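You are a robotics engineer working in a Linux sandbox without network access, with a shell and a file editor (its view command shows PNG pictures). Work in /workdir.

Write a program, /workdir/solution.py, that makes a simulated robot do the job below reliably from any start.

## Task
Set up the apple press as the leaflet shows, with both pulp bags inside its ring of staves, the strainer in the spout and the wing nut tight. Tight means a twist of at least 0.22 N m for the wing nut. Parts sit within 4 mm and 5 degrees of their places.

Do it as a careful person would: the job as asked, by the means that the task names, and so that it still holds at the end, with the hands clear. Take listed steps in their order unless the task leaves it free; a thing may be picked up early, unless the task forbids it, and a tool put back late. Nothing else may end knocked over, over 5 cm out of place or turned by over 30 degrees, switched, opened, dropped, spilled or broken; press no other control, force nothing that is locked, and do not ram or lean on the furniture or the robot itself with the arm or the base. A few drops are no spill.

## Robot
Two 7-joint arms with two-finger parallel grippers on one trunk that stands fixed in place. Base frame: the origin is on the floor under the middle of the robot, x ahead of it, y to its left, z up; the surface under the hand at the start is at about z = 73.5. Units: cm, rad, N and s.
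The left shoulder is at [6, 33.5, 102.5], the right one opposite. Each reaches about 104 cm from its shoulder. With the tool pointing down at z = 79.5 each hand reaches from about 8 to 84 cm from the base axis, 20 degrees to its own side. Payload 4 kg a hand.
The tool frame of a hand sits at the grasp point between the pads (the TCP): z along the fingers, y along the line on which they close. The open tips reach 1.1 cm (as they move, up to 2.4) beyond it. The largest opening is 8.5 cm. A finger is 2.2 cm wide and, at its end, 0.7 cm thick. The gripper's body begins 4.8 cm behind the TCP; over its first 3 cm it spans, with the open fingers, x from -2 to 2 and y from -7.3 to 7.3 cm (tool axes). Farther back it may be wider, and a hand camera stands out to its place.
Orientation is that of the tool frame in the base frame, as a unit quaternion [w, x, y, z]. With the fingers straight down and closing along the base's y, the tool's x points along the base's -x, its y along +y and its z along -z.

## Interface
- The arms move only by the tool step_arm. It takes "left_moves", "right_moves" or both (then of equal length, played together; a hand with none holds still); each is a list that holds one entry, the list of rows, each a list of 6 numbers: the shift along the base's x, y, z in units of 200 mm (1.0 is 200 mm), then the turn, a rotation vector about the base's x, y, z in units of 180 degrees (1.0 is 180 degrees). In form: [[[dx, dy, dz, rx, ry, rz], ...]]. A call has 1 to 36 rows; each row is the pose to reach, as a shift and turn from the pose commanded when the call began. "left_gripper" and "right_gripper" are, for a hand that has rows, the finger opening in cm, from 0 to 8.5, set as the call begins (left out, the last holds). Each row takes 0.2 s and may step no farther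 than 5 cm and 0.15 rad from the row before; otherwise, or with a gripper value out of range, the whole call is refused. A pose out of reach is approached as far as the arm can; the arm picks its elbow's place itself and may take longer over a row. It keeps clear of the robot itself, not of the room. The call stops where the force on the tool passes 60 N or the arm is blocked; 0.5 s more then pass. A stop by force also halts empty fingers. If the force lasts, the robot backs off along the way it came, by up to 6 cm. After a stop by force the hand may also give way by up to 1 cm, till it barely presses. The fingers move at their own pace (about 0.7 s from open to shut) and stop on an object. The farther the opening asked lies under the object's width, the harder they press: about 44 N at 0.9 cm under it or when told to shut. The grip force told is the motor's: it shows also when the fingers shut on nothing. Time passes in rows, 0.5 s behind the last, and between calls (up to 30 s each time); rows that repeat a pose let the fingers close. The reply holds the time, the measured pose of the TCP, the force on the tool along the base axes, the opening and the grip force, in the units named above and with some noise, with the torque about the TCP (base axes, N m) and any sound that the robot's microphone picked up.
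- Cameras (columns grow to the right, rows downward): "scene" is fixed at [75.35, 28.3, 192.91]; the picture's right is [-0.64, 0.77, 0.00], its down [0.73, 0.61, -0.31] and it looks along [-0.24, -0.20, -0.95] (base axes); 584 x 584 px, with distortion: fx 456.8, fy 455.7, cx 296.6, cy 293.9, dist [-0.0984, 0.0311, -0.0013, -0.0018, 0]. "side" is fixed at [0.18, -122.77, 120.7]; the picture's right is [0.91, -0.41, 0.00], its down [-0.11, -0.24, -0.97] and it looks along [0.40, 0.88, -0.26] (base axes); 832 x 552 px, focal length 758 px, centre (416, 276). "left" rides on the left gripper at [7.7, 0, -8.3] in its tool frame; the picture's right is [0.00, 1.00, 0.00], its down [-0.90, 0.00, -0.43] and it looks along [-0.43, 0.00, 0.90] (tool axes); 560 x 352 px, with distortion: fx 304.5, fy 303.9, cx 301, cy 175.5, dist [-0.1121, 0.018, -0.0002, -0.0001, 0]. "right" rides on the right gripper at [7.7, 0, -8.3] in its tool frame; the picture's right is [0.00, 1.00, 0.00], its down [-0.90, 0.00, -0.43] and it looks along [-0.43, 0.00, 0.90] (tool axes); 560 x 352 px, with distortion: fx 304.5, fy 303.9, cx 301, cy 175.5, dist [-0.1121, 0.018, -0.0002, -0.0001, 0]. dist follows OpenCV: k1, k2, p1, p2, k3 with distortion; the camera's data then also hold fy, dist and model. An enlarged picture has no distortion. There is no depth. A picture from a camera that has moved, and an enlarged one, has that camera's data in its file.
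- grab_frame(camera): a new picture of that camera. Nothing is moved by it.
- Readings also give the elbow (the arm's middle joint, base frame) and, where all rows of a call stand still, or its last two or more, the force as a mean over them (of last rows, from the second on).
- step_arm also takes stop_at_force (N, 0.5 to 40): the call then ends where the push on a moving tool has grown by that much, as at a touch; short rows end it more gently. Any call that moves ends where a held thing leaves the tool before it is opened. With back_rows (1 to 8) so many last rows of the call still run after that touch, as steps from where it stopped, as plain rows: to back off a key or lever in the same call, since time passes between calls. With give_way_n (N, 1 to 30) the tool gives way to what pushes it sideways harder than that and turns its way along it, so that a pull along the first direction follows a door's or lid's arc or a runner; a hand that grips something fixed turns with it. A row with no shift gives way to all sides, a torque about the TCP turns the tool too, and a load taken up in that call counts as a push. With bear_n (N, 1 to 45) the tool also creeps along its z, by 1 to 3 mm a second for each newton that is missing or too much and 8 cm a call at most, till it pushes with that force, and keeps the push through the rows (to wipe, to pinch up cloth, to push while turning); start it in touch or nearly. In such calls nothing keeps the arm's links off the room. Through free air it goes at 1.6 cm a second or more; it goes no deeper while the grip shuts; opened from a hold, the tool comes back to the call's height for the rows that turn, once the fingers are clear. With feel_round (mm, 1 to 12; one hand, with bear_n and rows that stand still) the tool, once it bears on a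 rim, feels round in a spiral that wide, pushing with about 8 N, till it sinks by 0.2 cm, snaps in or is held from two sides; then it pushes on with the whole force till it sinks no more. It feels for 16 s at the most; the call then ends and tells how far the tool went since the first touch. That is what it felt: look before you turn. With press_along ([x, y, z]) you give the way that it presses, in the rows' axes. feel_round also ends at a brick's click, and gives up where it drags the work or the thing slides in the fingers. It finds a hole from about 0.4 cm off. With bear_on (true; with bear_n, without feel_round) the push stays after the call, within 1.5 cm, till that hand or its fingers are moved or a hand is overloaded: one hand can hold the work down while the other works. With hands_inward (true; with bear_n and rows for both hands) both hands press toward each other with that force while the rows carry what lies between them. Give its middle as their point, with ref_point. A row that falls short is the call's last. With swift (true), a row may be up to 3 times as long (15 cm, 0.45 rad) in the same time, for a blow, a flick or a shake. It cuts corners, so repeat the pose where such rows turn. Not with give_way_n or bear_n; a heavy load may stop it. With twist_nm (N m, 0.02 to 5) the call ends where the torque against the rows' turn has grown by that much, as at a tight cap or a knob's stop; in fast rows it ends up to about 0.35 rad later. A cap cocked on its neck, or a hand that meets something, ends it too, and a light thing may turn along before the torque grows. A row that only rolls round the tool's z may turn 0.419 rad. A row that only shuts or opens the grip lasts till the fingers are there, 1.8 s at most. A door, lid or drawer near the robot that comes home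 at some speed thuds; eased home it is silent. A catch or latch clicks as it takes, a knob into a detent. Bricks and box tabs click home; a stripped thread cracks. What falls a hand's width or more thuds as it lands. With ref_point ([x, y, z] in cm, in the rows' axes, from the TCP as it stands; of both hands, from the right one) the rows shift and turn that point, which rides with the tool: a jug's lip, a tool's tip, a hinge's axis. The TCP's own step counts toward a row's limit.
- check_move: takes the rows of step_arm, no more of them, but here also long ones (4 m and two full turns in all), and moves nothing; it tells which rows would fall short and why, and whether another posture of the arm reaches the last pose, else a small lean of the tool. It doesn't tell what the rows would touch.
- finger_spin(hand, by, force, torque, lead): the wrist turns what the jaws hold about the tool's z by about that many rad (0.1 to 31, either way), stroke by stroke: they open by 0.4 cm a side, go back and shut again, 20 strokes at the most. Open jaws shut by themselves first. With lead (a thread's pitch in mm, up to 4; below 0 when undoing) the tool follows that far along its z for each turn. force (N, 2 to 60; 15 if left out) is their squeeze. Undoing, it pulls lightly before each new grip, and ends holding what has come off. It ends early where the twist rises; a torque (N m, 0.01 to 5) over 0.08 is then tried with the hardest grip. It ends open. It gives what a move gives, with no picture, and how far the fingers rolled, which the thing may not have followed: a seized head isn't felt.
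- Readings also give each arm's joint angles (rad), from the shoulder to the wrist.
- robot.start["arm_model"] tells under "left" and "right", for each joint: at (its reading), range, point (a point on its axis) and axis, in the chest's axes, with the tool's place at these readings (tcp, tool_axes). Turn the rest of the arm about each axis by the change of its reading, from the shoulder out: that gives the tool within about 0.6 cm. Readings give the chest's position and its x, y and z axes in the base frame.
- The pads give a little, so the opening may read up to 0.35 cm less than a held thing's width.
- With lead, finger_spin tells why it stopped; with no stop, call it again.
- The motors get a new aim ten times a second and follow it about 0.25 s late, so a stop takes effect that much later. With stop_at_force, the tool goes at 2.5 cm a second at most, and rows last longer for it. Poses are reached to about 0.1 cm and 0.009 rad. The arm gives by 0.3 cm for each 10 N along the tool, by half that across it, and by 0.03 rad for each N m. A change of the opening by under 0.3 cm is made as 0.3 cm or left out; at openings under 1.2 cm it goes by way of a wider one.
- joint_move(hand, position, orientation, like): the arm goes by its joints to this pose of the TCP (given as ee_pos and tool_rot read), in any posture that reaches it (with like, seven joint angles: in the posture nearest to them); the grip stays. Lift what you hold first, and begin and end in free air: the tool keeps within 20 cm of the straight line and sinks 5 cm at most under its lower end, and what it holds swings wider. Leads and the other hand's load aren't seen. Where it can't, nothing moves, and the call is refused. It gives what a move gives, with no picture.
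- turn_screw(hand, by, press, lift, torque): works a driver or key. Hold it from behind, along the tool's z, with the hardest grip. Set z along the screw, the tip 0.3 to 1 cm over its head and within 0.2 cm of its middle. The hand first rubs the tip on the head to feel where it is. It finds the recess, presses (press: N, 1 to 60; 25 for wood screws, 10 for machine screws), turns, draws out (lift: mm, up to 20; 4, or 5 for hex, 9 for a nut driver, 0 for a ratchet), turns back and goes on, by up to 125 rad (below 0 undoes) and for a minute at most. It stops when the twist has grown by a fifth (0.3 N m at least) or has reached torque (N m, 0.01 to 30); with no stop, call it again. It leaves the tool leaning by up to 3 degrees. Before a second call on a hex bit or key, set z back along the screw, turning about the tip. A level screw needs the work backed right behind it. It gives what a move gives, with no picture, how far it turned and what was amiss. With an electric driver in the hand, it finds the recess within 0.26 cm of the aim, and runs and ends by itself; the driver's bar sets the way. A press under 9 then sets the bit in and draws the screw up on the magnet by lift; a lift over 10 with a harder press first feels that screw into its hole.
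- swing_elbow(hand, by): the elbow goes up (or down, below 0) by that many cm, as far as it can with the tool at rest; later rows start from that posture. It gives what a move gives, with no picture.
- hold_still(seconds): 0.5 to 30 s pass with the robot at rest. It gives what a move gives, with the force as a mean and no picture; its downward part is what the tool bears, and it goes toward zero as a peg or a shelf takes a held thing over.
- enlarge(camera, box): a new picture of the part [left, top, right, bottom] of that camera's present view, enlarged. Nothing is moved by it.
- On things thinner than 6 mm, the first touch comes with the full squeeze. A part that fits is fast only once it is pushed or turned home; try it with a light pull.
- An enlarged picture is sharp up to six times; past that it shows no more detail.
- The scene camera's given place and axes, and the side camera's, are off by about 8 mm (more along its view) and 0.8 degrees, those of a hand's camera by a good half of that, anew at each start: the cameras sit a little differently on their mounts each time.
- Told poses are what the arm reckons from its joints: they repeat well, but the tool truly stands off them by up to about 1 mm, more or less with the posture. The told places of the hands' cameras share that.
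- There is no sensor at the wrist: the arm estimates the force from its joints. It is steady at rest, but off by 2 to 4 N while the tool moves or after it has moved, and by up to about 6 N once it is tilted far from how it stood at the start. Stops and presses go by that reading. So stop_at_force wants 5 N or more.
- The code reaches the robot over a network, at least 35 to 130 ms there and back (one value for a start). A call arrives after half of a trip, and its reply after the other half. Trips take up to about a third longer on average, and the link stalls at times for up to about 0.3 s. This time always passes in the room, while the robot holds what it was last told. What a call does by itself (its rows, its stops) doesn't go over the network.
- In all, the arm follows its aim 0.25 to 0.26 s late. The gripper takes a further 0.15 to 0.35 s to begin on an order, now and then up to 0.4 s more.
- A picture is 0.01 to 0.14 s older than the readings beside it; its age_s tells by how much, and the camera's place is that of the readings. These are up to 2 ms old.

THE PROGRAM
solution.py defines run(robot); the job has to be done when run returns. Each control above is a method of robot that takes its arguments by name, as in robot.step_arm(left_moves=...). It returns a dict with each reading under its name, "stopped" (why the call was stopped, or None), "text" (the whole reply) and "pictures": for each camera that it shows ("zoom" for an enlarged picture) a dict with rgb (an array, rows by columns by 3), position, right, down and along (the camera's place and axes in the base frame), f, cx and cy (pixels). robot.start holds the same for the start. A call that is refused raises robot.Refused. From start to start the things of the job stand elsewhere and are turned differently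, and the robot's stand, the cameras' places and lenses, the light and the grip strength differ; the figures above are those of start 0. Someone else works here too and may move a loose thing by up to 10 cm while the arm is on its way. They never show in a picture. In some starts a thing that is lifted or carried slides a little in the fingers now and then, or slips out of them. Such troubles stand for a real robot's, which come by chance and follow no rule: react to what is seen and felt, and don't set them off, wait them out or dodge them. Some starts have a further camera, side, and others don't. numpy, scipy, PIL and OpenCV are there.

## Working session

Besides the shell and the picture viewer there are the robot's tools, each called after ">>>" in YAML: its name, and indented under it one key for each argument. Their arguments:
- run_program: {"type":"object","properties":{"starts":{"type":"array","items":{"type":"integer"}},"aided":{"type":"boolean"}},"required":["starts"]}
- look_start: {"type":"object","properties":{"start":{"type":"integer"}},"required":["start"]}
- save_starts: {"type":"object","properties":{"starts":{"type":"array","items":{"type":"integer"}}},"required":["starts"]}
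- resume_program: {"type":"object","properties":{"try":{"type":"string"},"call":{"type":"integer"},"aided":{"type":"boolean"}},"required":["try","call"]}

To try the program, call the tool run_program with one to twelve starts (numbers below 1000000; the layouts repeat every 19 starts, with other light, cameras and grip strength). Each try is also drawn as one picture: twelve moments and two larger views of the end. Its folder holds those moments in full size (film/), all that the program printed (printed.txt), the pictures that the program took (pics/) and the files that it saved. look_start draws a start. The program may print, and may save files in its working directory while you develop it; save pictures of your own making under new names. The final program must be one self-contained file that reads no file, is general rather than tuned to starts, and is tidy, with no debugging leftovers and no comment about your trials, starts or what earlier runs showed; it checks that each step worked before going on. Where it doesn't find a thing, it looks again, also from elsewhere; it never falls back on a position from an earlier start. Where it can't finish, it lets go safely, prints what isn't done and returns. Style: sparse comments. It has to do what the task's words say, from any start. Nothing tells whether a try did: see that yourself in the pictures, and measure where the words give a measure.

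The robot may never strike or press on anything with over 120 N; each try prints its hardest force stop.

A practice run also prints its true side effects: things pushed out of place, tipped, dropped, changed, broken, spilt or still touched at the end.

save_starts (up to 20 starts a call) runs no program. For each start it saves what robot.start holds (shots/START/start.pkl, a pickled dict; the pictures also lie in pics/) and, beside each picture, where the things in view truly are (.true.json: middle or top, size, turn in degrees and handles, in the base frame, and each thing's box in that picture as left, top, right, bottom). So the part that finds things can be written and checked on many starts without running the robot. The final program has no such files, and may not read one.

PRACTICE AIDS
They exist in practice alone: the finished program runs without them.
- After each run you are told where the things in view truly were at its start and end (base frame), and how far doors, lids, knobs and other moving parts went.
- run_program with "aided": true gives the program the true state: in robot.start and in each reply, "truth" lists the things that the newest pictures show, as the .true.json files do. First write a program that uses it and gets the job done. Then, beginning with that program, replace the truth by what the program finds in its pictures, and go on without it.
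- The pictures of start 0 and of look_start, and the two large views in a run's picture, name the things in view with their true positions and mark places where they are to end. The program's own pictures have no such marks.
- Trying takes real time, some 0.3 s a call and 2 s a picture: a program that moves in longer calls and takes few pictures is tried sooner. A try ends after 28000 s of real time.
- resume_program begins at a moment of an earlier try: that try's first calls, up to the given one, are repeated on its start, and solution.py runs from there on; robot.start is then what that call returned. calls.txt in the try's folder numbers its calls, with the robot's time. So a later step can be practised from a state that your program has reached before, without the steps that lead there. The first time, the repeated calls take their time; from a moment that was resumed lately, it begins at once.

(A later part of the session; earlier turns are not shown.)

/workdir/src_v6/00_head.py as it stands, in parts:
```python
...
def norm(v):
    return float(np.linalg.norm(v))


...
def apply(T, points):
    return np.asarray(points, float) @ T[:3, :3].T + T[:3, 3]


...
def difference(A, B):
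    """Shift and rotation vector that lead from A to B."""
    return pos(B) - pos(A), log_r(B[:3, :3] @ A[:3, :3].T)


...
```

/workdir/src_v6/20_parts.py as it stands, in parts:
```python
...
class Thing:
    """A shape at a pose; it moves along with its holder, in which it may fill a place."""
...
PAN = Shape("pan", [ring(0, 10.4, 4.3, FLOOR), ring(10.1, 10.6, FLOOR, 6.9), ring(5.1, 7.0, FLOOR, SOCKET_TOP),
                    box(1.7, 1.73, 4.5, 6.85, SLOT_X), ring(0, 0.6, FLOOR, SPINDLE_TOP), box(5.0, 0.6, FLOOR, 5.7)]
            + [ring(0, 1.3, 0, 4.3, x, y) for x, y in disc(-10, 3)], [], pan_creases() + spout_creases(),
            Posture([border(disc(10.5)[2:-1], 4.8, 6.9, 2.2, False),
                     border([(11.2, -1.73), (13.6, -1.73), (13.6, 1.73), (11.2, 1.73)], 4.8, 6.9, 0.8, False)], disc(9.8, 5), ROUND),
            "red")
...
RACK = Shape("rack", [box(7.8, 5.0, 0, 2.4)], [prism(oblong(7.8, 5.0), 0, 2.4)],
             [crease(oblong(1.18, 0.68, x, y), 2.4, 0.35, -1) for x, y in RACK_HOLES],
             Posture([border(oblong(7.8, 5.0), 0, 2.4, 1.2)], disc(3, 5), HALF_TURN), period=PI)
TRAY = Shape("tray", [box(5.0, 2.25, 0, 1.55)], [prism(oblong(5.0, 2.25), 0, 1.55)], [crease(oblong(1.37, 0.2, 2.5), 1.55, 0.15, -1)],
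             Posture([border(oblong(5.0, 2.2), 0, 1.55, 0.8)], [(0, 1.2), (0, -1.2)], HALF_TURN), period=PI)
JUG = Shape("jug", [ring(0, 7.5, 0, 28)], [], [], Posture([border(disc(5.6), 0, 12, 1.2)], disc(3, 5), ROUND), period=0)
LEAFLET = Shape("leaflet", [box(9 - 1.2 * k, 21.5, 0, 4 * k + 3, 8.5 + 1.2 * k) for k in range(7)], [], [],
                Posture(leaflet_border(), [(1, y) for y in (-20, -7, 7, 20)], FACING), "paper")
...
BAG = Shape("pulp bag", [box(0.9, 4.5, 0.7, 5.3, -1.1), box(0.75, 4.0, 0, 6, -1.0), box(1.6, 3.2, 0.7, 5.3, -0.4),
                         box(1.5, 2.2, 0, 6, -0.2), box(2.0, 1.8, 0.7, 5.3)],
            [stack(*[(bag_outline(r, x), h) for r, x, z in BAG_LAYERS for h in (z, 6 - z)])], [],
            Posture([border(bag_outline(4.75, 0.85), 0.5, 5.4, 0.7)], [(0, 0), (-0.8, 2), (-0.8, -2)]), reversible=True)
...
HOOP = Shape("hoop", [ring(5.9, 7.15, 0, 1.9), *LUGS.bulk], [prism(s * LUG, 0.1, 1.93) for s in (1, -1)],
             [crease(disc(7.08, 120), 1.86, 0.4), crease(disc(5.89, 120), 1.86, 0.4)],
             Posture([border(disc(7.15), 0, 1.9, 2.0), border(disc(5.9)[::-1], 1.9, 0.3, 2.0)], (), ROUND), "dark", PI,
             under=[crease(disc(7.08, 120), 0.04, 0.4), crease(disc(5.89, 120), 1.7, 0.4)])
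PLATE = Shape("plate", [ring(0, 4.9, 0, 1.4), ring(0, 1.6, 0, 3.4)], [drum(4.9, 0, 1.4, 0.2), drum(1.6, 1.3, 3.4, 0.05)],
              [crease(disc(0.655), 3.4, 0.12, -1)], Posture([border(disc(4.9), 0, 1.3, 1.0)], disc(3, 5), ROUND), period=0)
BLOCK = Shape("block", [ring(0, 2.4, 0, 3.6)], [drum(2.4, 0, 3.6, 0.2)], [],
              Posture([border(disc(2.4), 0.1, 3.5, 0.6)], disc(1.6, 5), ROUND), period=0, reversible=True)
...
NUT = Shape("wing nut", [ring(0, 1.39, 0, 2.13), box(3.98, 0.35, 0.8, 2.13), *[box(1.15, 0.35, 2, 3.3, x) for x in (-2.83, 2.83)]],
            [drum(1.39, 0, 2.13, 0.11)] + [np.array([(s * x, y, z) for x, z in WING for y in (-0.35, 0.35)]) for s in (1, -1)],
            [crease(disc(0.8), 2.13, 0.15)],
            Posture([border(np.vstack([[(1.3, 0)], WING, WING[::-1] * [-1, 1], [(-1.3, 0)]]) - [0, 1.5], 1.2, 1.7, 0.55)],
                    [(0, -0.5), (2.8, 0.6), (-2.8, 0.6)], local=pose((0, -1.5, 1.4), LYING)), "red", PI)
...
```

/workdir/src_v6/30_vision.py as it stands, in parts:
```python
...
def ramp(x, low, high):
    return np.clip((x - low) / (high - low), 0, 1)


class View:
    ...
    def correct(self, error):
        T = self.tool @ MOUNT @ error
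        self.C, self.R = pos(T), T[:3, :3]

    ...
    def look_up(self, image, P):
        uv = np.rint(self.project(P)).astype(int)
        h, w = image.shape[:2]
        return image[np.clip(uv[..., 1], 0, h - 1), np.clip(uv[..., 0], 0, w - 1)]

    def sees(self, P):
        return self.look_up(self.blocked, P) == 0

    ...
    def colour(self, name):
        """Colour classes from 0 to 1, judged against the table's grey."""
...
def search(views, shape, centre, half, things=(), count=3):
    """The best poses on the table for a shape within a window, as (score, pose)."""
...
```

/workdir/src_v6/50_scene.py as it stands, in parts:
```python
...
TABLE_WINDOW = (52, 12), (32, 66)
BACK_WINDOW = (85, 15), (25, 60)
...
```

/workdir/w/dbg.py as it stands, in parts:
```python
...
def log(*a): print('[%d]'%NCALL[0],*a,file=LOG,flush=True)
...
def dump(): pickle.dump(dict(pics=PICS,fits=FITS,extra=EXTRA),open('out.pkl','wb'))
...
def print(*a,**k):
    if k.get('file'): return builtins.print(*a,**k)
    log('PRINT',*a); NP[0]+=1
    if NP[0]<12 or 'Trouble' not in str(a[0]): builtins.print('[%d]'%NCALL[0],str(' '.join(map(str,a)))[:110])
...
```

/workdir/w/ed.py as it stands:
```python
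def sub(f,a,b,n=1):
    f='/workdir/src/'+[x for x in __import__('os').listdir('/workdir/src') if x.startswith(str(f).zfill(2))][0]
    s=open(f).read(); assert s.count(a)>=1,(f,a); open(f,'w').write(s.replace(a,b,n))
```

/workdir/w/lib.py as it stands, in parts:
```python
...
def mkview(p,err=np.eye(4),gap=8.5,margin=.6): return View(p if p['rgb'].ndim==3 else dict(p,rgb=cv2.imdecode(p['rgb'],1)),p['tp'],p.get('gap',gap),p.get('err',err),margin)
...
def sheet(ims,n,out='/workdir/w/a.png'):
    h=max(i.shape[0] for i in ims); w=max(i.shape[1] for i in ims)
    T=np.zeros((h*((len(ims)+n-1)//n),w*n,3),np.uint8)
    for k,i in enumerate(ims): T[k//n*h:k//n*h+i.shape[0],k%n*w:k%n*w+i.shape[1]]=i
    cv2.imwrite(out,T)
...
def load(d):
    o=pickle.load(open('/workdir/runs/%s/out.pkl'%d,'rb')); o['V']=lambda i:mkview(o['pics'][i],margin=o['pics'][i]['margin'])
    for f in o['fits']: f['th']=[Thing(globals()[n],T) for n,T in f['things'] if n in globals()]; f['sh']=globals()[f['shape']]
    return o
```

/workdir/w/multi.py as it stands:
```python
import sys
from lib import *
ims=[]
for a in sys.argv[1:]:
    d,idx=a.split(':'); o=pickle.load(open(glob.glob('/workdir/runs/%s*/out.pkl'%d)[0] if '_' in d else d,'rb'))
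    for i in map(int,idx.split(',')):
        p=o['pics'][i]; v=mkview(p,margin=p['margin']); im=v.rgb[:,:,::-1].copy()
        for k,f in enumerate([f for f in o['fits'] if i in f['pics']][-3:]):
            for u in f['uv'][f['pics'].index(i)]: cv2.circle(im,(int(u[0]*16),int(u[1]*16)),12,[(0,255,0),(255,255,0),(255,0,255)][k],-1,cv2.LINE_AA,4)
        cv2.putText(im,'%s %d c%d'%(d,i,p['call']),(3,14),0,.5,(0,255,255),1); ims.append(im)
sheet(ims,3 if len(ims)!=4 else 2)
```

View /workdir/w/a.png

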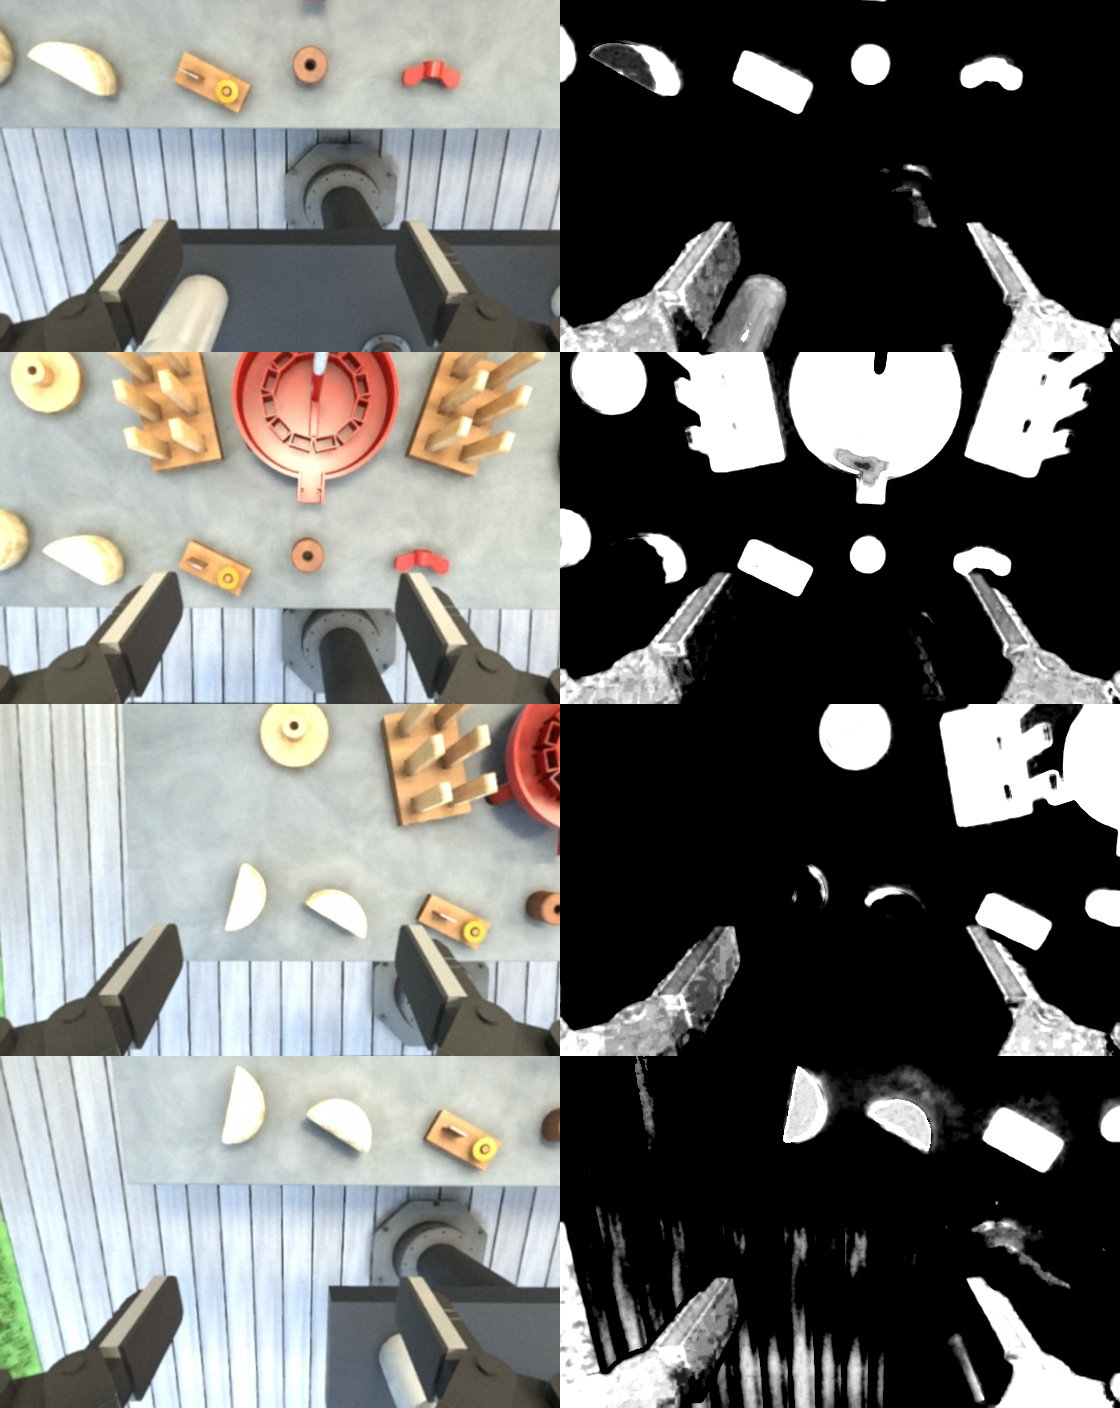

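```bash
cd /workdir/w; ls *.py | tr '\n' ' '; grep -l "take_stock\|TABLE_WINDOW" *.py; sed -n 1,40p s21.py 2>/dev/null | head -50; grep -E "^\[2[4-7][0-9]\] (free|LOCATED)" ../runs/035_start108/log.txt | cut -c1-150
```

```text
b.py b2.py b3.py base0.py base1.py blob.py blobs.py bp.py d1.py dbg.py drops.py drv.py e1.py e10.py e11.py e12.py e13.py e14.py e2.py e3.py e4.py e5.py e6.py e7.py e8.py e9.py ed.py ends.py g1.py g2.py g3.py g4.py g5.py g6.py h1.py hunt.py k.py k1.py k2.py k3.py k4.py k5.py k6.py k7.py k8.py k9.py lib.py mm.py mont.py multi.py p1.py p2.py p3.py p4.py p5.py p6.py p7.py p8.py r1.py s1.py s2.py s20.py s21.py s22.py s23.py s24.py s25.py s3.py show.py t1.py t2.py t3.py t4.py t5.py t6.py t7.py t8.py t9.py vis0.py e10.py
e2.py
e9.py
s22.py
from lib import *
for d in sorted(glob.glob('../runs/033_*')+glob.glob('../runs/023_*')+glob.glob('../runs/026_*')):
    o=load(d[8:]); r=[]
    for f in o['fits']:
        if f['shape']=='PAN' and len(f['pics'])==5:
            vs=[o['V'](i) for i in f['pics']]
            st=list(o['extra']['marks'].values())[0][1]
            side='left' if len(r)%2==0 else 'right'
            for v in vs: v.correct(st['err'][side])
            r.append('%.2f (%.2f)'%(evidence(vs,SPOUT,f['T'],()),min(v.support(PAN,f['T']) for v in vs)))
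    print(d[8:],r)
[245] free block [112, 113, 114, 115] 1.02 [44.44 14.41 75.3 ] tilt 0
[245] free block [112, 113, 114, 115] 1.02 [44.44 14.41 75.3 ] tilt 0
[245] free block [112, 113, 114, 115] 1.02 [44.44 14.41 75.3 ] tilt 0
[245] free block [112, 113, 114, 115] 1.02 [44.44 14.41 75.3 ] tilt 0
[245] free block [112, 113, 114, 115] 1.02 [44.44 14.41 75.3 ] tilt 0
[245] LOCATED block (44.44 14.41 73.50 y100.5 t0.0) [44.44 14.41 75.3 ] table
[253] free pulp bag [116, 117, 118, 119] 0.45 [32.45  4.59 78.29] tilt 69
[253] free pulp bag [116, 117, 118, 119] 0.35 [31.74  4.61 78.54] tilt 67
[253] free pulp bag [116, 117, 118, 119] 0.47 [41.7  27.44 78.18] tilt 80
[253] free pulp bag [116, 117, 118, 119] 0.49 [41.73 27.87 77.5 ] tilt 82
[253] free pulp bag [116, 117, 118, 119] 0.34 [31.31  4.06 77.09] tilt 65
[253] free pulp bag [116, 117, 118, 119] 0.37 [31.68  4.17 77.56] tilt 62
[253] free pulp bag [116, 117, 118, 119] 0.44 [31.91  4.79 78.7 ] tilt 70
[253] free pulp bag [116, 117, 118, 119] 0.39 [31.56  4.11 77.23] tilt 67
[261] free pulp bag [120, 121, 122, 123] 0.11 [31.87  4.73 78.52] tilt 73
[261] free pulp bag [120, 121, 122, 123] 0.11 [31.87  4.73 78.52] tilt 73
[261] free pulp bag [120, 121, 122, 123] 0.31 [29.02  7.31 77.01] tilt 70
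[261] free pulp bag [120, 121, 122, 123] 0.40 [29.95  7.12 75.5 ] tilt 90
[261] free pulp bag [120, 121, 122, 123] 0.40 [29.95  7.12 75.5 ] tilt 90
[269] free pulp bag [124, 125, 126, 127] 0.22 [31.35  4.   76.93] tilt 71
[269] free pulp bag [124, 125, 126, 127] 0.22 [31.35  4.   76.93] tilt 71
[269] free pulp bag [124, 125, 126, 127] 0.39 [29.1   6.83 75.92] tilt 87
[269] free pulp bag [124, 125, 126, 127] 0.24 [30.01  6.82 75.5 ] tilt 90
[269] free pulp bag [124, 125, 126, 127] 0.24 [30.03  6.73 75.5 ] tilt 90
[277] free pulp bag [128, 129, 130, 131] 0.59 [65.47 10.8  81.35] tilt 6
[277] free pulp bag [128, 129, 130, 131] 0.59 [65.47 10.8  81.35] tilt 6
[277] free pulp bag [128, 129, 130, 131] 0.84 [65.54 11.02 78.6 ] tilt 22
[277] free pulp bag [128, 129, 130, 131] 0.70 [65.58 11.21 78.74] tilt 26
[277] free pulp bag [128, 129, 130, 131] 0.35 [65.86 10.49 82.85] tilt 52
[277] LOCATED pulp bag (66.05 12.01 75.82 y-93.5 t21.8) [65.54 11.02 78.6 ] table
```

```bash
cd /workdir/w; cat s22.py; python multi.py 035_start108:128,129,130,131
```

```text
from lib import *
import sys
class Dummy: pass
for d in sorted(glob.glob('../runs/033_*')):
    o=load(d[8:]); vs=[o['V'](i) for i in range(9)]
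    r=search(vs,PAN,*TABLE_WINDOW); print(d[8:],'%.2f'%r[0][0],fmt(r[0][1]),end=' | ')
    st=list(o['extra']['marks'].values())[0][1]
    for i,v in enumerate(vs): v.correct(st['err']['right' if i<3 else 'left'])
    th=[Thing(PAN,r[0][1])]
    for sh in (LEAFLET,JUG):
        f=search(vs,sh,*BACK_WINDOW,th); print(sh.name,['%.2f %s'%(s,fmt(T)) for s,T in f[:1]],end=' ')
    print()
```

View /workdir/w/a.png

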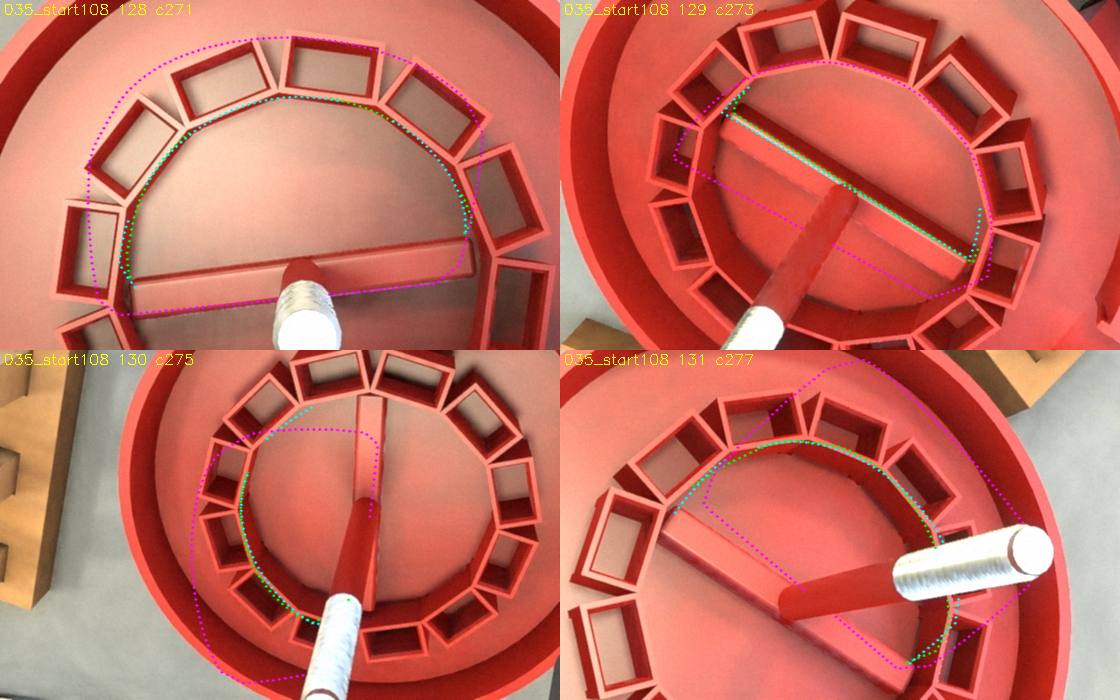

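```bash
cd /workdir/w; cat > sv.py <<'E'
from lib import *
def surveys(pat=('018','019','022','023','026','033','034','035')):
    for p in pat:
        for d in sorted(glob.glob('../runs/%s_*'%p)):
            try: o=pickle.load(open(d+'/out.pkl','rb')); marks=o['extra']['marks']
            except Exception as e: continue
            cs=[m for k,m in marks.items() if k[0]=='c']
            if not cs: continue
            st=cs[0][1]
            if len(o['pics'])<9 or any('dist' not in q or q['dist'] is None for q in o['pics'][:9]): continue
            yield d[8:],o['pics'][:9],st
if __name__=='__main__':
    out=[]
    for n,pics,st in surveys():
        out.append((n,pics,dict(err=st['err'],things=[(a,b) for a,b,h,p in st['things'] if h is None])))
    pickle.dump(out,open('surveys.pkl','wb')); print(len(out),[o[0] for o in out])
E
python sv.py
cat > s26.py <<'E'
from lib import *
S=pickle.load(open('surveys.pkl','rb')); rows=[]
for n,pics,st in S:
    vs=[mkview(p,margin=.6) for p in pics]
    for i,v in enumerate(vs): v.correct(st['err']['right' if i<3 else 'left'])
    for nm,T in st['things']:
        if nm!='BAG' or abs(T[2,3]-73.5)>.3 and abs(T[2,3]-79.5)>.3: continue
        for i,v in enumerate(vs):
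            P=apply(T,[(x,y,0) for x,y in [(0,0),(-.8,2),(-.8,-2),(-1,0),(.5,0)]]); P[:,2]=79.5
            if not v.sees(P).all(): continue
            r,g,b=np.log(v.img+6).transpose(2,0,1)
            grey = (r - b < 0.12) & (g > np.log(50)) & (g < np.log(215)) & (g - r < 0.25) & (v.blocked == 0)
            w0,r0,l0=[np.median(c[grey]) for c in (r-b,r-g,g)]
            c=np.median(v.look_up(v.img,P),axis=0)
            rows.append((n,i,np.exp(l0)-6,w0,*c,np.median(v.look_up(v.colour('warm'),P))))
rows.sort(key=lambda r:r[-1])
for r in rows[:30]: print(r[0],r[1],np.array(r[2:]).round(2))
a=np.array([r[2:] for r in rows]); print(len(a)); print(np.percentile(a,[0,1,5,25,50,75,95,99,100],axis=0).round(2))
E
python s26.py
```

```text
60 ['022_start50', '022_start51', '022_start52', '022_start53', '022_start54', '022_start55', '022_start56', '022_start57', '022_start58', '022_start59', '023_start60', '023_start61', '023_start62', '023_start63', '023_start64', '023_start65', '023_start66', '023_start67', '023_start68', '023_start69', '026_start70', '026_start71', '026_start72', '026_start73', '026_start74', '026_start75', '026_start76', '026_start77', '026_start78', '026_start79', '033_start80', '033_start81', '033_start82', '033_start83', '033_start84', '033_start85', '033_start86', '033_start87', '033_start88', '033_start89', '034_start90', '034_start91', '034_start92', '034_start93', '034_start94', '034_start95', '034_start96', '034_start97', '034_start98', '034_start99', '035_start100', '035_start101', '035_start102', '035_start103', '035_start104', '035_start105', '035_start106', '035_start107', '035_start108', '035_start109']
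022_start57 3 [164.53  -0.06 231.85 234.83 226.05   0.  ]
035_start108 7 [198.28  -0.02 254.28 254.54 254.28   0.  ]
023_start69 8 [180.75  -0.13 238.88 241.04 240.82   0.21]
022_start57 8 [190.02  -0.06 254.17 254.51 254.43   0.41]
034_start98 6 [195.58  -0.1  253.5  253.51 253.57   0.41]
034_start98 7 [193.74  -0.09 253.24 253.45 253.44   0.43]
034_start98 7 [193.74  -0.09 253.53 253.9  253.45   0.45]
034_start98 4 [190.88  -0.08 253.56 253.78 253.95   0.47]
034_start98 4 [190.88  -0.08 253.86 254.35 253.34   0.49]
034_start92 3 [188.89  -0.07 253.78 254.47 253.82   0.5 ]
026_start73 3 [186.59  -0.06 254.94 254.83 254.62   0.51]
034_start98 5 [190.9   -0.09 254.6  254.2  253.9    0.62]
023_start69 4 [189.01  -0.1  254.78 254.83 254.78   0.73]
022_start57 7 [183.06  -0.05 254.6  254.95 250.05   0.75]
023_start63 0 [179.49  -0.05 254.65 254.66 254.34   0.76]
035_start108 8 [179.2   -0.07 254.93 254.93 254.93   0.93]
022_start50 3 [162.95  -0.17 254.42 254.31 245.72   1.  ]
022_start50 4 [179.14  -0.17 253.34 254.37 253.52   1.  ]
022_start50 7 [175.7   -0.16 253.67 254.38 251.49   1.  ]
022_start50 8 [179.92  -0.17 254.7  254.71 251.92   1.  ]
022_start50 3 [162.95  -0.17 254.88 254.64 250.32   1.  ]
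022_start50 8 [179.92  -0.17 254.76 254.76 254.23   1.  ]
022_start51 7 [146.76  -0.16 253.26 245.44 216.1    1.  ]
022_start51 8 [155.83  -0.17 253.96 247.81 217.22   1.  ]
022_start51 3 [139.13  -0.16 244.68 234.23 199.31   1.  ]
022_start51 4 [139.47  -0.14 248.78 239.65 206.26   1.  ]
022_start51 7 [146.76  -0.16 251.06 242.82 209.75   1.  ]
022_start51 8 [155.83  -0.17 252.73 242.37 209.32   1.  ]
022_start52 3 [136.51  -0.19 225.65 225.42 194.32   1.  ]
022_start52 4 [130.52  -0.19 225.86 225.02 199.67   1.  ]
306
[[101.13  -0.28 181.54 184.   147.17   0.  ]
 [108.16  -0.27 198.92 189.51 154.32   0.41]
 [113.6   -0.21 212.28 199.91 162.77   0.94]
 [132.56  -0.15 234.77 223.96 188.29   1.  ]
 [142.52  -0.1  248.91 239.9  204.91   1.  ]
 [157.36  -0.06 254.   252.85 224.9    1.  ]
 [181.29   0.01 254.77 254.76 253.82   1.  ]
 [193.6    0.05 254.94 254.95 254.79   1.  ]
 [198.28   0.06 254.98 254.99 254.94   1.  ]]
```

```bash
cd /workdir/w; cat ed.py; cat > /tmp/e.py <<'E'
from ed import sub
sub(30,'''            grey = (r - b < 0.12) & (g > np.log(50)) & (g < np.log(215)) & (g - r < 0.25) & (self.blocked == 0)
            warm0, red0, light0 = [np.median(c[grey]) if grey.sum() > 200 else np.median(c) for c in (r - b, r - g, g)]
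            bleached = ramp(g - light0, 0.2, 0.5) * (0.15 * (g - b - (warm0 - red0) > 0.06) + 0.3 * (self.img[..., 1] > 245))
            self.maps = dict(warm=ramp(r - b - warm0 + bleached, 0.1, 0.22), red=ramp(r - g - red0, 0.4, 0.6), dark=-g,
                             paper=ramp(np.maximum(r, g) - light0, 0.2, 0.4))
''','''            grey = (r - b < 0.12) & (g > np.log(50)) & (g < np.log(245)) & (g - r < 0.25) & (self.blocked == 0)
            warm0, red0, light0 = [np.median(c[grey]) if grey.sum() > 200 else np.median(c) for c in (r - b, r - g, g)]
            bright = (g - light0) / np.clip(np.log(261) - light0, 0.05, 0.5)
            bleached = ramp(bright, 0.4, 1) * (0.15 * (g - b - (warm0 - red0) > 0.06) + 0.3 * (self.img[..., 1] > 245))
            warm, paper, red = ramp(r - b - warm0 + bleached, 0.1, 0.22), ramp(bright, 0.45, 0.8), ramp(r - g - red0, 0.4, 0.6)
            self.maps = dict(warm=warm, paper=paper, pale=np.maximum(warm, paper), red=red, dark=-g,
                             ruddy=cv2.erode(red, np.ones((9, 9), np.uint8)))
''')
sub(20,'''[(0, 0), (-0.8, 2), (-0.8, -2)]), reversible=True)''','''[(0, 0), (-0.8, 2), (-0.8, -2)]), "pale", reversible=True)''')
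E
PYTHONPATH=.:$PYTHONPATH python /tmp/e.py
cat > s27.py <<'E'
from lib import *
import sys
S=pickle.load(open('surveys.pkl','rb')); gain=float(sys.argv[1]); sel=eval(sys.argv[2])
for n,pics,st in [s for k,s in enumerate(S) if sel(k,s[0])]:
    vs=[mkview(dict(p,rgb=np.clip(cv2.imdecode(p['rgb'],1)*gain,0,255).astype(np.uint8)),margin=.6) for p in pics]
    r=search(vs,PAN,*TABLE_WINDOW); true=[(globals()[a],T) for a,T in st['things']]
    line=[n[-8:],'pan %d/%d'%(100*r[0][0],100*r[1][0] if len(r)>1 else 0)+'!'*(norm(difference(r[0][1],true[0][1])[0])>2 or norm(difference(r[0][1],true[0][1])[1])>.15)]
    for i,v in enumerate(vs): v.correct(st['err']['right' if i<3 else 'left'])
    th=[Thing(PAN,true[0][1])]
    for sh in (LEAFLET, JUG, RACK, RACK, PLATE, TRAY, NUT, BAG, BAG, HOOP, BLOCK):
        fx=sh in (LEAFLET,JUG); f=search(vs,sh,*(BACK_WINDOW if fx else TABLE_WINDOW),th)
        ok=[any(a is sh and norm((apply(T,sh.middle)-apply(P,sh.middle))[:2])<2 for a,P in true) for s,T in f]
        if f and f[0][0]>(.45 if fx else .3): th.append(Thing(sh,f[0][1]))
        if sh is not JUG or f and f[0][0]>.45:
            line.append('%s %d/%d%s'%(sh.name[-4:],100*max([s for (s,T),k in zip(f,ok) if k]+[0]),100*max([s for (s,T),k in zip(f,ok) if not k]+[0]),'' if ok and ok[0] else '!'))
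    print(*line,flush=True)
E
export OMP_NUM_THREADS=1 OPENBLAS_NUM_THREADS=1; (time python s27.py 1 "lambda k,n:k%2==0") > /tmp/a0.txt 2>&1 & (python s27.py 1 "lambda k,n:k%2==1" > /tmp/a1.txt 2>&1); wait; cat /tmp/a0.txt /tmp/a1.txt
```

```text
def sub(f,a,b,n=1):
    f='/workdir/src/'+[x for x in __import__('os').listdir('/workdir/src') if x.startswith(str(f).zfill(2))][0]
    s=open(f).read(); assert s.count(a)>=1,(f,a); open(f,'w').write(s.replace(a,b,n))
_start50 pan 69/0 flet 89/18 rack 71/44 rack 61/44 late 99/33 tray 97/45  nut 98/20  bag 99/39  bag 98/39 hoop 75/43 lock 99/52
_start52 pan 73/0 flet 71/22 jug 79/0 rack 84/27 rack 70/50 late 99/38 tray 98/44  nut 89/22  bag 99/47  bag 98/47 hoop 61/45 lock 100/50
_start54 pan 79/0 flet 84/20 rack 76/28 rack 65/28 late 93/30 tray 89/62  nut 97/31  bag 94/46  bag 75/46 hoop 64/40 lock 91/50
_start56 pan 91/0 flet 69/15 rack 70/28 rack 67/30 late 100/37 tray 96/61  nut 99/23  bag 99/40  bag 99/40 hoop 73/39 lock 100/14
_start58 pan 60/0 flet 74/20 rack 77/28 rack 71/28 late 92/32 tray 89/55  nut 75/30  bag 99/38  bag 97/38 hoop 75/49 lock 74/16
_start60 pan 90/0 flet 81/20 rack 75/25 rack 68/25 late 100/31 tray 99/43  nut 100/26  bag 99/45  bag 95/45 hoop 64/47 lock 100/18
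_start62 pan 81/0 flet 80/17 jug 63/0 rack 82/27 rack 75/28 late 93/36 tray 100/63  nut 98/27  bag 100/41  bag 92/41 hoop 72/41 lock 100/37
_start64 pan 54/0 flet 59/10 rack 85/27 rack 75/30 late 99/33 tray 91/41  nut 81/29  bag 99/42  bag 94/42 hoop 73/42 lock 100/0
_start66 pan 83/0 flet 83/10 rack 87/31 rack 68/31 late 99/33 tray 90/55  nut 97/21  bag 97/45  bag 92/45 hoop 76/42 lock 99/7
_start68 pan 67/0 flet 95/14 rack 76/29 rack 74/29 late 100/40 tray 100/48  nut 99/26  bag 100/41  bag 100/41 hoop 68/44 lock 100/15
_start70 pan 75/0 flet 62/17 rack 81/27 rack 80/27 late 100/31 tray 99/62  nut 99/25  bag 99/47  bag 99/50 hoop 67/37 lock 99/49
_start72 pan 65/0 flet 0/75! rack 79/28 rack 71/31 late 100/34 tray 99/49  nut 99/29  bag 98/39  bag 97/46 hoop 70/41 lock 100/50
_start74 pan 74/0 flet 89/18 rack 78/26 rack 77/26 late 98/30 tray 100/61  nut 93/30  bag 100/47  bag 97/47 hoop 70/44 lock 100/49
_start76 pan 81/0 flet 73/17 jug 76/0 rack 70/27 rack 63/27 late 86/41 tray 77/53  nut 96/24  bag 98/46  bag 73/46 hoop 65/31 lock 98/0
_start78 pan 80/0 flet 80/19 jug 70/23 rack 76/27 rack 74/29 late 86/37 tray 100/52  nut 97/24  bag 99/72  bag 95/72 hoop 71/33 lock 100/11
_start80 pan 83/0! flet 82/24 jug 49/30 rack 77/25 rack 70/30 late 95/45 tray 100/69  nut 98/28  bag 100/46  bag 99/46 hoop 67/35 lock 100/44
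_start82 pan 92/0! flet 80/27 jug 49/32 rack 74/26 rack 70/26 late 95/41 tray 93/54  nut 94/27  bag 90/63  bag 73/63 hoop 70/40 lock 100/17
_start84 pan 85/0! flet 80/21 jug 51/28 rack 79/28 rack 68/28 late 100/39 tray 98/48  nut 97/26  bag 99/69  bag 99/69 hoop 72/38 lock 100/29
_start86 pan 68/0! flet 84/26 jug 48/37 rack 78/27 rack 74/30 late 94/38 tray 99/60  nut 99/30  bag 99/50  bag 97/50 hoop 66/31 lock 100/41
_start88 pan 78/0! flet 80/0 jug 66/23 rack 83/27 rack 81/27 late 99/31 tray 99/45  nut 100/23  bag 99/35  bag 99/48 hoop 78/40 lock 100/29
_start90 pan 69/0 flet 52/5 jug 49/0 rack 76/27 rack 54/27 late 100/42 tray 98/51  nut 98/26  bag 99/60  bag 98/60 hoop 75/41 lock 99/41
_start92 pan 59/0 flet 78/18 jug 77/33 rack 81/27 rack 78/27 late 100/33 tray 100/57  nut 90/32  bag 100/47  bag 99/48 hoop 62/36 lock 94/49
_start94 pan 88/0 flet 71/18 jug 76/38 rack 73/27 rack 67/30 late 100/44 tray 98/61  nut 100/28  bag 100/39  bag 99/39 hoop 75/43 lock 100/22
_start96 pan 75/0 flet 80/35 jug 75/18 rack 81/28 rack 77/28 late 100/40 tray 100/46  nut 97/30  bag 98/64  bag 94/64 hoop 71/44 lock 100/16
_start98 pan 43/0! flet 82/20 jug 76/29 rack 77/47 rack 68/47 late 100/29 tray 100/60  nut 97/29  bag 100/67  bag 99/67 hoop 64/45 lock 100/48
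start100 pan 83/0 flet 79/32 jug 53/0 rack 83/28 rack 78/28 late 94/35 tray 100/61  nut 98/26  bag 100/43  bag 96/43 hoop 56/35 lock 100/27
start102 pan 61/0 flet 90/15 rack 77/29 rack 74/29 late 99/39 tray 84/41  nut 91/32  bag 99/44  bag 88/44 hoop 75/45 lock 100/10
start104 pan 76/0 flet 89/13 jug 75/37 rack 83/32 rack 66/32 late 98/31 tray 91/57  nut 97/24  bag 99/46  bag 95/46 hoop 75/40 lock 99/10
start106 pan 79/0 flet 85/0 rack 65/29 rack 61/29 late 99/28 tray 72/61  nut 94/25  bag 99/45  bag 95/45 hoop 68/44 lock 91/19
start108 pan 64/0 flet 65/15 rack 77/28 rack 77/28 late 99/33 tray 82/62  nut 98/22  bag 97/90  bag 0/90! hoop 67/42 lock 98/47

real	5m0.149s
user	4m55.180s
sys	0m1.241s
_start51 pan 74/0 flet 0/78! rack 61/30 rack 60/30 late 97/37 tray 87/63  nut 99/25  bag 95/49  bag 90/49 hoop 60/39 lock 99/50
_start53 pan 76/0 flet 0/84! rack 76/29 rack 75/29 late 98/33 tray 100/59  nut 98/32  bag 99/48  bag 98/48 hoop 67/43 lock 99/52
_start55 pan 68/0 flet 91/18 rack 75/26 rack 69/26 late 96/34 tray 97/63  nut 94/28  bag 99/52  bag 85/52 hoop 68/44 lock 99/51
_start57 pan 56/0 flet 68/37 jug 80/0 rack 89/26 rack 83/26 late 100/27 tray 100/54  nut 96/29  bag 99/51  bag 98/51 hoop 69/38 lock 100/20
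_start59 pan 89/0 flet 83/18 jug 70/22 rack 69/25 rack 64/26 late 99/31 tray 99/53  nut 96/23  bag 98/56  bag 95/56 hoop 73/33 lock 100/40
_start61 pan 66/0 flet 84/29 jug 72/27 rack 71/27 rack 59/27 late 93/46 tray 97/68  nut 97/28  bag 100/62  bag 96/62 hoop 70/36 lock 100/44
_start63 pan 75/0 flet 69/22 jug 79/34 rack 87/25 rack 72/25 late 100/42 tray 99/53  nut 99/23  bag 100/61  bag 96/61 hoop 65/37 lock 100/0
_start65 pan 83/0 flet 75/19 jug 75/0 rack 90/25 rack 80/25 late 99/35 tray 96/50  nut 98/24  bag 99/40  bag 99/40 hoop 72/36 lock 100/0
_start67 pan 81/0 flet 81/30 jug 69/34 rack 79/32 rack 70/32 late 99/34 tray 90/65  nut 99/26  bag 99/44  bag 99/44 hoop 69/43 lock 100/20
_start69 pan 60/0 flet 69/16 rack 79/26 rack 75/26 late 99/27 tray 83/46  nut 91/22  bag 98/55  bag 92/55 hoop 73/37 lock 100/12
_start71 pan 78/0 flet 80/22 jug 69/0 rack 76/28 rack 58/28 late 100/43 tray 98/48  nut 97/27  bag 99/62  bag 99/62 hoop 72/42 lock 100/45
_start73 pan 63/0 flet 72/19 rack 77/28 rack 69/28 late 99/31 tray 81/60  nut 100/28  bag 99/50  bag 74/50 hoop 61/41 lock 98/50
_start75 pan 68/0 flet 72/19 rack 60/28 rack 51/28 late 98/35 tray 78/59  nut 98/24  bag 100/42  bag 87/44 hoop 72/44 lock 96/22
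_start77 pan 80/0 flet 95/29 rack 75/30 rack 64/30 late 100/38 tray 98/48  nut 95/32  bag 100/54  bag 92/55 hoop 65/45 lock 95/45
_start79 pan 76/0 flet 90/15 rack 72/27 rack 68/27 late 100/33 tray 99/44  nut 98/30  bag 99/54  bag 92/54 hoop 62/47 lock 100/18
_start81 pan 89/0! flet 77/31 jug 52/21 rack 80/27 rack 77/48 late 93/40 tray 100/65  nut 93/27  bag 100/40  bag 96/40 hoop 74/41 lock 100/33
_start83 pan 79/0! flet 95/14 rack 71/28 rack 70/30 late 100/37 tray 99/42  nut 99/28  bag 99/43  bag 98/53 hoop 66/45 lock 99/21
_start85 pan 80/0! flet 73/12 jug 72/36 rack 98/31 rack 74/31 late 100/31 tray 100/55  nut 95/26  bag 100/42  bag 99/42 hoop 69/45 lock 100/23
_start87 pan 82/0 flet 89/15 rack 66/30 rack 62/30 late 87/42 tray 81/63  nut 99/25  bag 99/38  bag 97/38 hoop 70/45 lock 95/15
_start89 pan 76/0! flet 78/18 jug 49/40 rack 66/31 rack 63/31 late 87/39 tray 93/66  nut 99/32  bag 97/45  bag 85/45 hoop 62/43 lock 99/51
_start91 pan 84/0 flet 90/16 jug 70/39 rack 72/28 rack 67/28 late 94/36 tray 98/71  nut 97/32  bag 99/49  bag 93/49 hoop 66/44 lock 100/44
_start93 pan 68/0 flet 87/18 jug 72/32 rack 75/26 rack 74/26 late 98/27 tray 100/66  nut 99/30  bag 99/49  bag 97/49 hoop 64/39 lock 100/49
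_start95 pan 58/0 flet 35/26 jug 54/34 rack 87/36 rack 84/36 late 100/36 tray 100/53  nut 97/28  bag 100/46  bag 99/46 hoop 67/38 lock 100/75
_start97 pan 79/0 flet 80/19 jug 53/23 rack 78/31 rack 76/31 late 99/30 tray 100/48  nut 96/24  bag 99/44  bag 98/44 hoop 75/34 lock 100/14
_start99 pan 80/0 flet 79/24 jug 51/30 rack 75/28 rack 59/28 late 94/45 tray 92/66  nut 98/27  bag 99/47  bag 98/47 hoop 59/35 lock 99/45
start101 pan 94/0 flet 71/23 jug 53/32 rack 75/28 rack 73/28 late 99/40 tray 99/55  nut 98/27  bag 100/47  bag 79/47 hoop 70/34 lock 100/0
start103 pan 71/0 flet 71/18 jug 56/21 rack 83/29 rack 73/30 late 98/37 tray 89/42  nut 91/27  bag 97/36  bag 93/43 hoop 71/34 lock 100/0
start105 pan 70/0 flet 92/14 jug 50/37 rack 81/27 rack 77/29 late 99/35 tray 100/64  nut 99/32  bag 99/67  bag 99/67 hoop 72/33 lock 98/21
start107 pan 84/0 flet 87/18 jug 68/27 rack 82/29 rack 79/29 late 100/31 tray 98/51  nut 98/19  bag 99/52  bag 99/52 hoop 72/44 lock 100/0
start109 pan 84/0 flet 83/24 jug 45/21 rack 79/29 rack 75/29 late 100/43 tray 97/45  nut 97/26  bag 99/56  bag 98/56 hoop 75/37 lock 100/41
```

```bash
cd /workdir/w; grep -hE "search (pan|leaflet)" ../runs/034_start9[058]/log.txt ../runs/026_start72/log.txt | cut -c1-150; grep -hE "fit pan" ../runs/034_start98/log.txt | head -2 | cut -c1-200; cat > /tmp/v.py <<'E'
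from lib import *
S={n[-2:]:(p,st) for n,p,st in pickle.load(open('surveys.pkl','rb'))}; ims=[]
for n,i,c in (('98',4,'red'),('98',5,'red'),('95',2,'paper'),('90',2,'paper')):
    v=mkview(S[n][0][i]); m=v.colour(c); ims+= [v.rgb[:,:,::-1], np.dstack([(m*255).astype(np.uint8)]*3)]
sheet(ims,2)
E
PYTHONPATH=.:$PYTHONPATH python /tmp/v.py
```

```text
[20] search pan [0, 1] [('0.69', '(50.88 13.15 73.50 y172.8 t0.0)')]
[47] search leaflet [0, 1] [('0.85', '(68.66 -16.45 73.50 y-4.0 t0.0)'), ('0.23', '(94.21 -43.25 73.50 y38.0 t0.0)'), ('0.16', '(99.76 -8.59 73.50 y-3
[20] search pan [0, 1] [('0.58', '(55.60 1.66 73.50 y175.5 t0.0)')]
[44] search leaflet [0, 1] [('0.72', '(70.95 -25.01 73.50 y6.0 t0.0)'), ('0.29', '(104.03 -24.22 73.50 y-40.5 t0.0)')]
[20] search pan [0, 1] [('0.38', '(55.97 10.46 73.50 y145.5 t0.0)')]
[50] search pan [14, 15] [('0.53', '(56.58 10.99 73.50 y177.5 t0.0)')]
[73] search leaflet [14, 15] [('0.65', '(78.14 -11.39 73.50 y2.5 t0.0)'), ('0.34', '(102.15 -35.92 73.50 y44.0 t0.0)')]
[20] search pan [0, 1] [('0.67', '(64.81 16.41 73.50 y173.3 t0.0)')]
[43] search leaflet [0, 1] [('0.45', '(91.72 -5.26 73.50 y180.0 t0.0)'), ('0.26', '(95.52 -40.95 73.50 y-169.8 t0.0)'), ('0.22', '(86.17 59.98 73.50 y
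[30] fit pan pics [9, 10, 11, 12, 13] (56.66 10.52 73.50 y146.0 t0.0) moved [0.69 0.05 0.  ] [0.   0.   0.47] sup 0.84
[61] fit pan pics [23, 24, 25, 26, 27] (56.66 10.51 73.50 y176.4 t0.0) moved [ 0.08 -0.48  0.  ] [ 0.    0.   -1.11] sup 0.95
```

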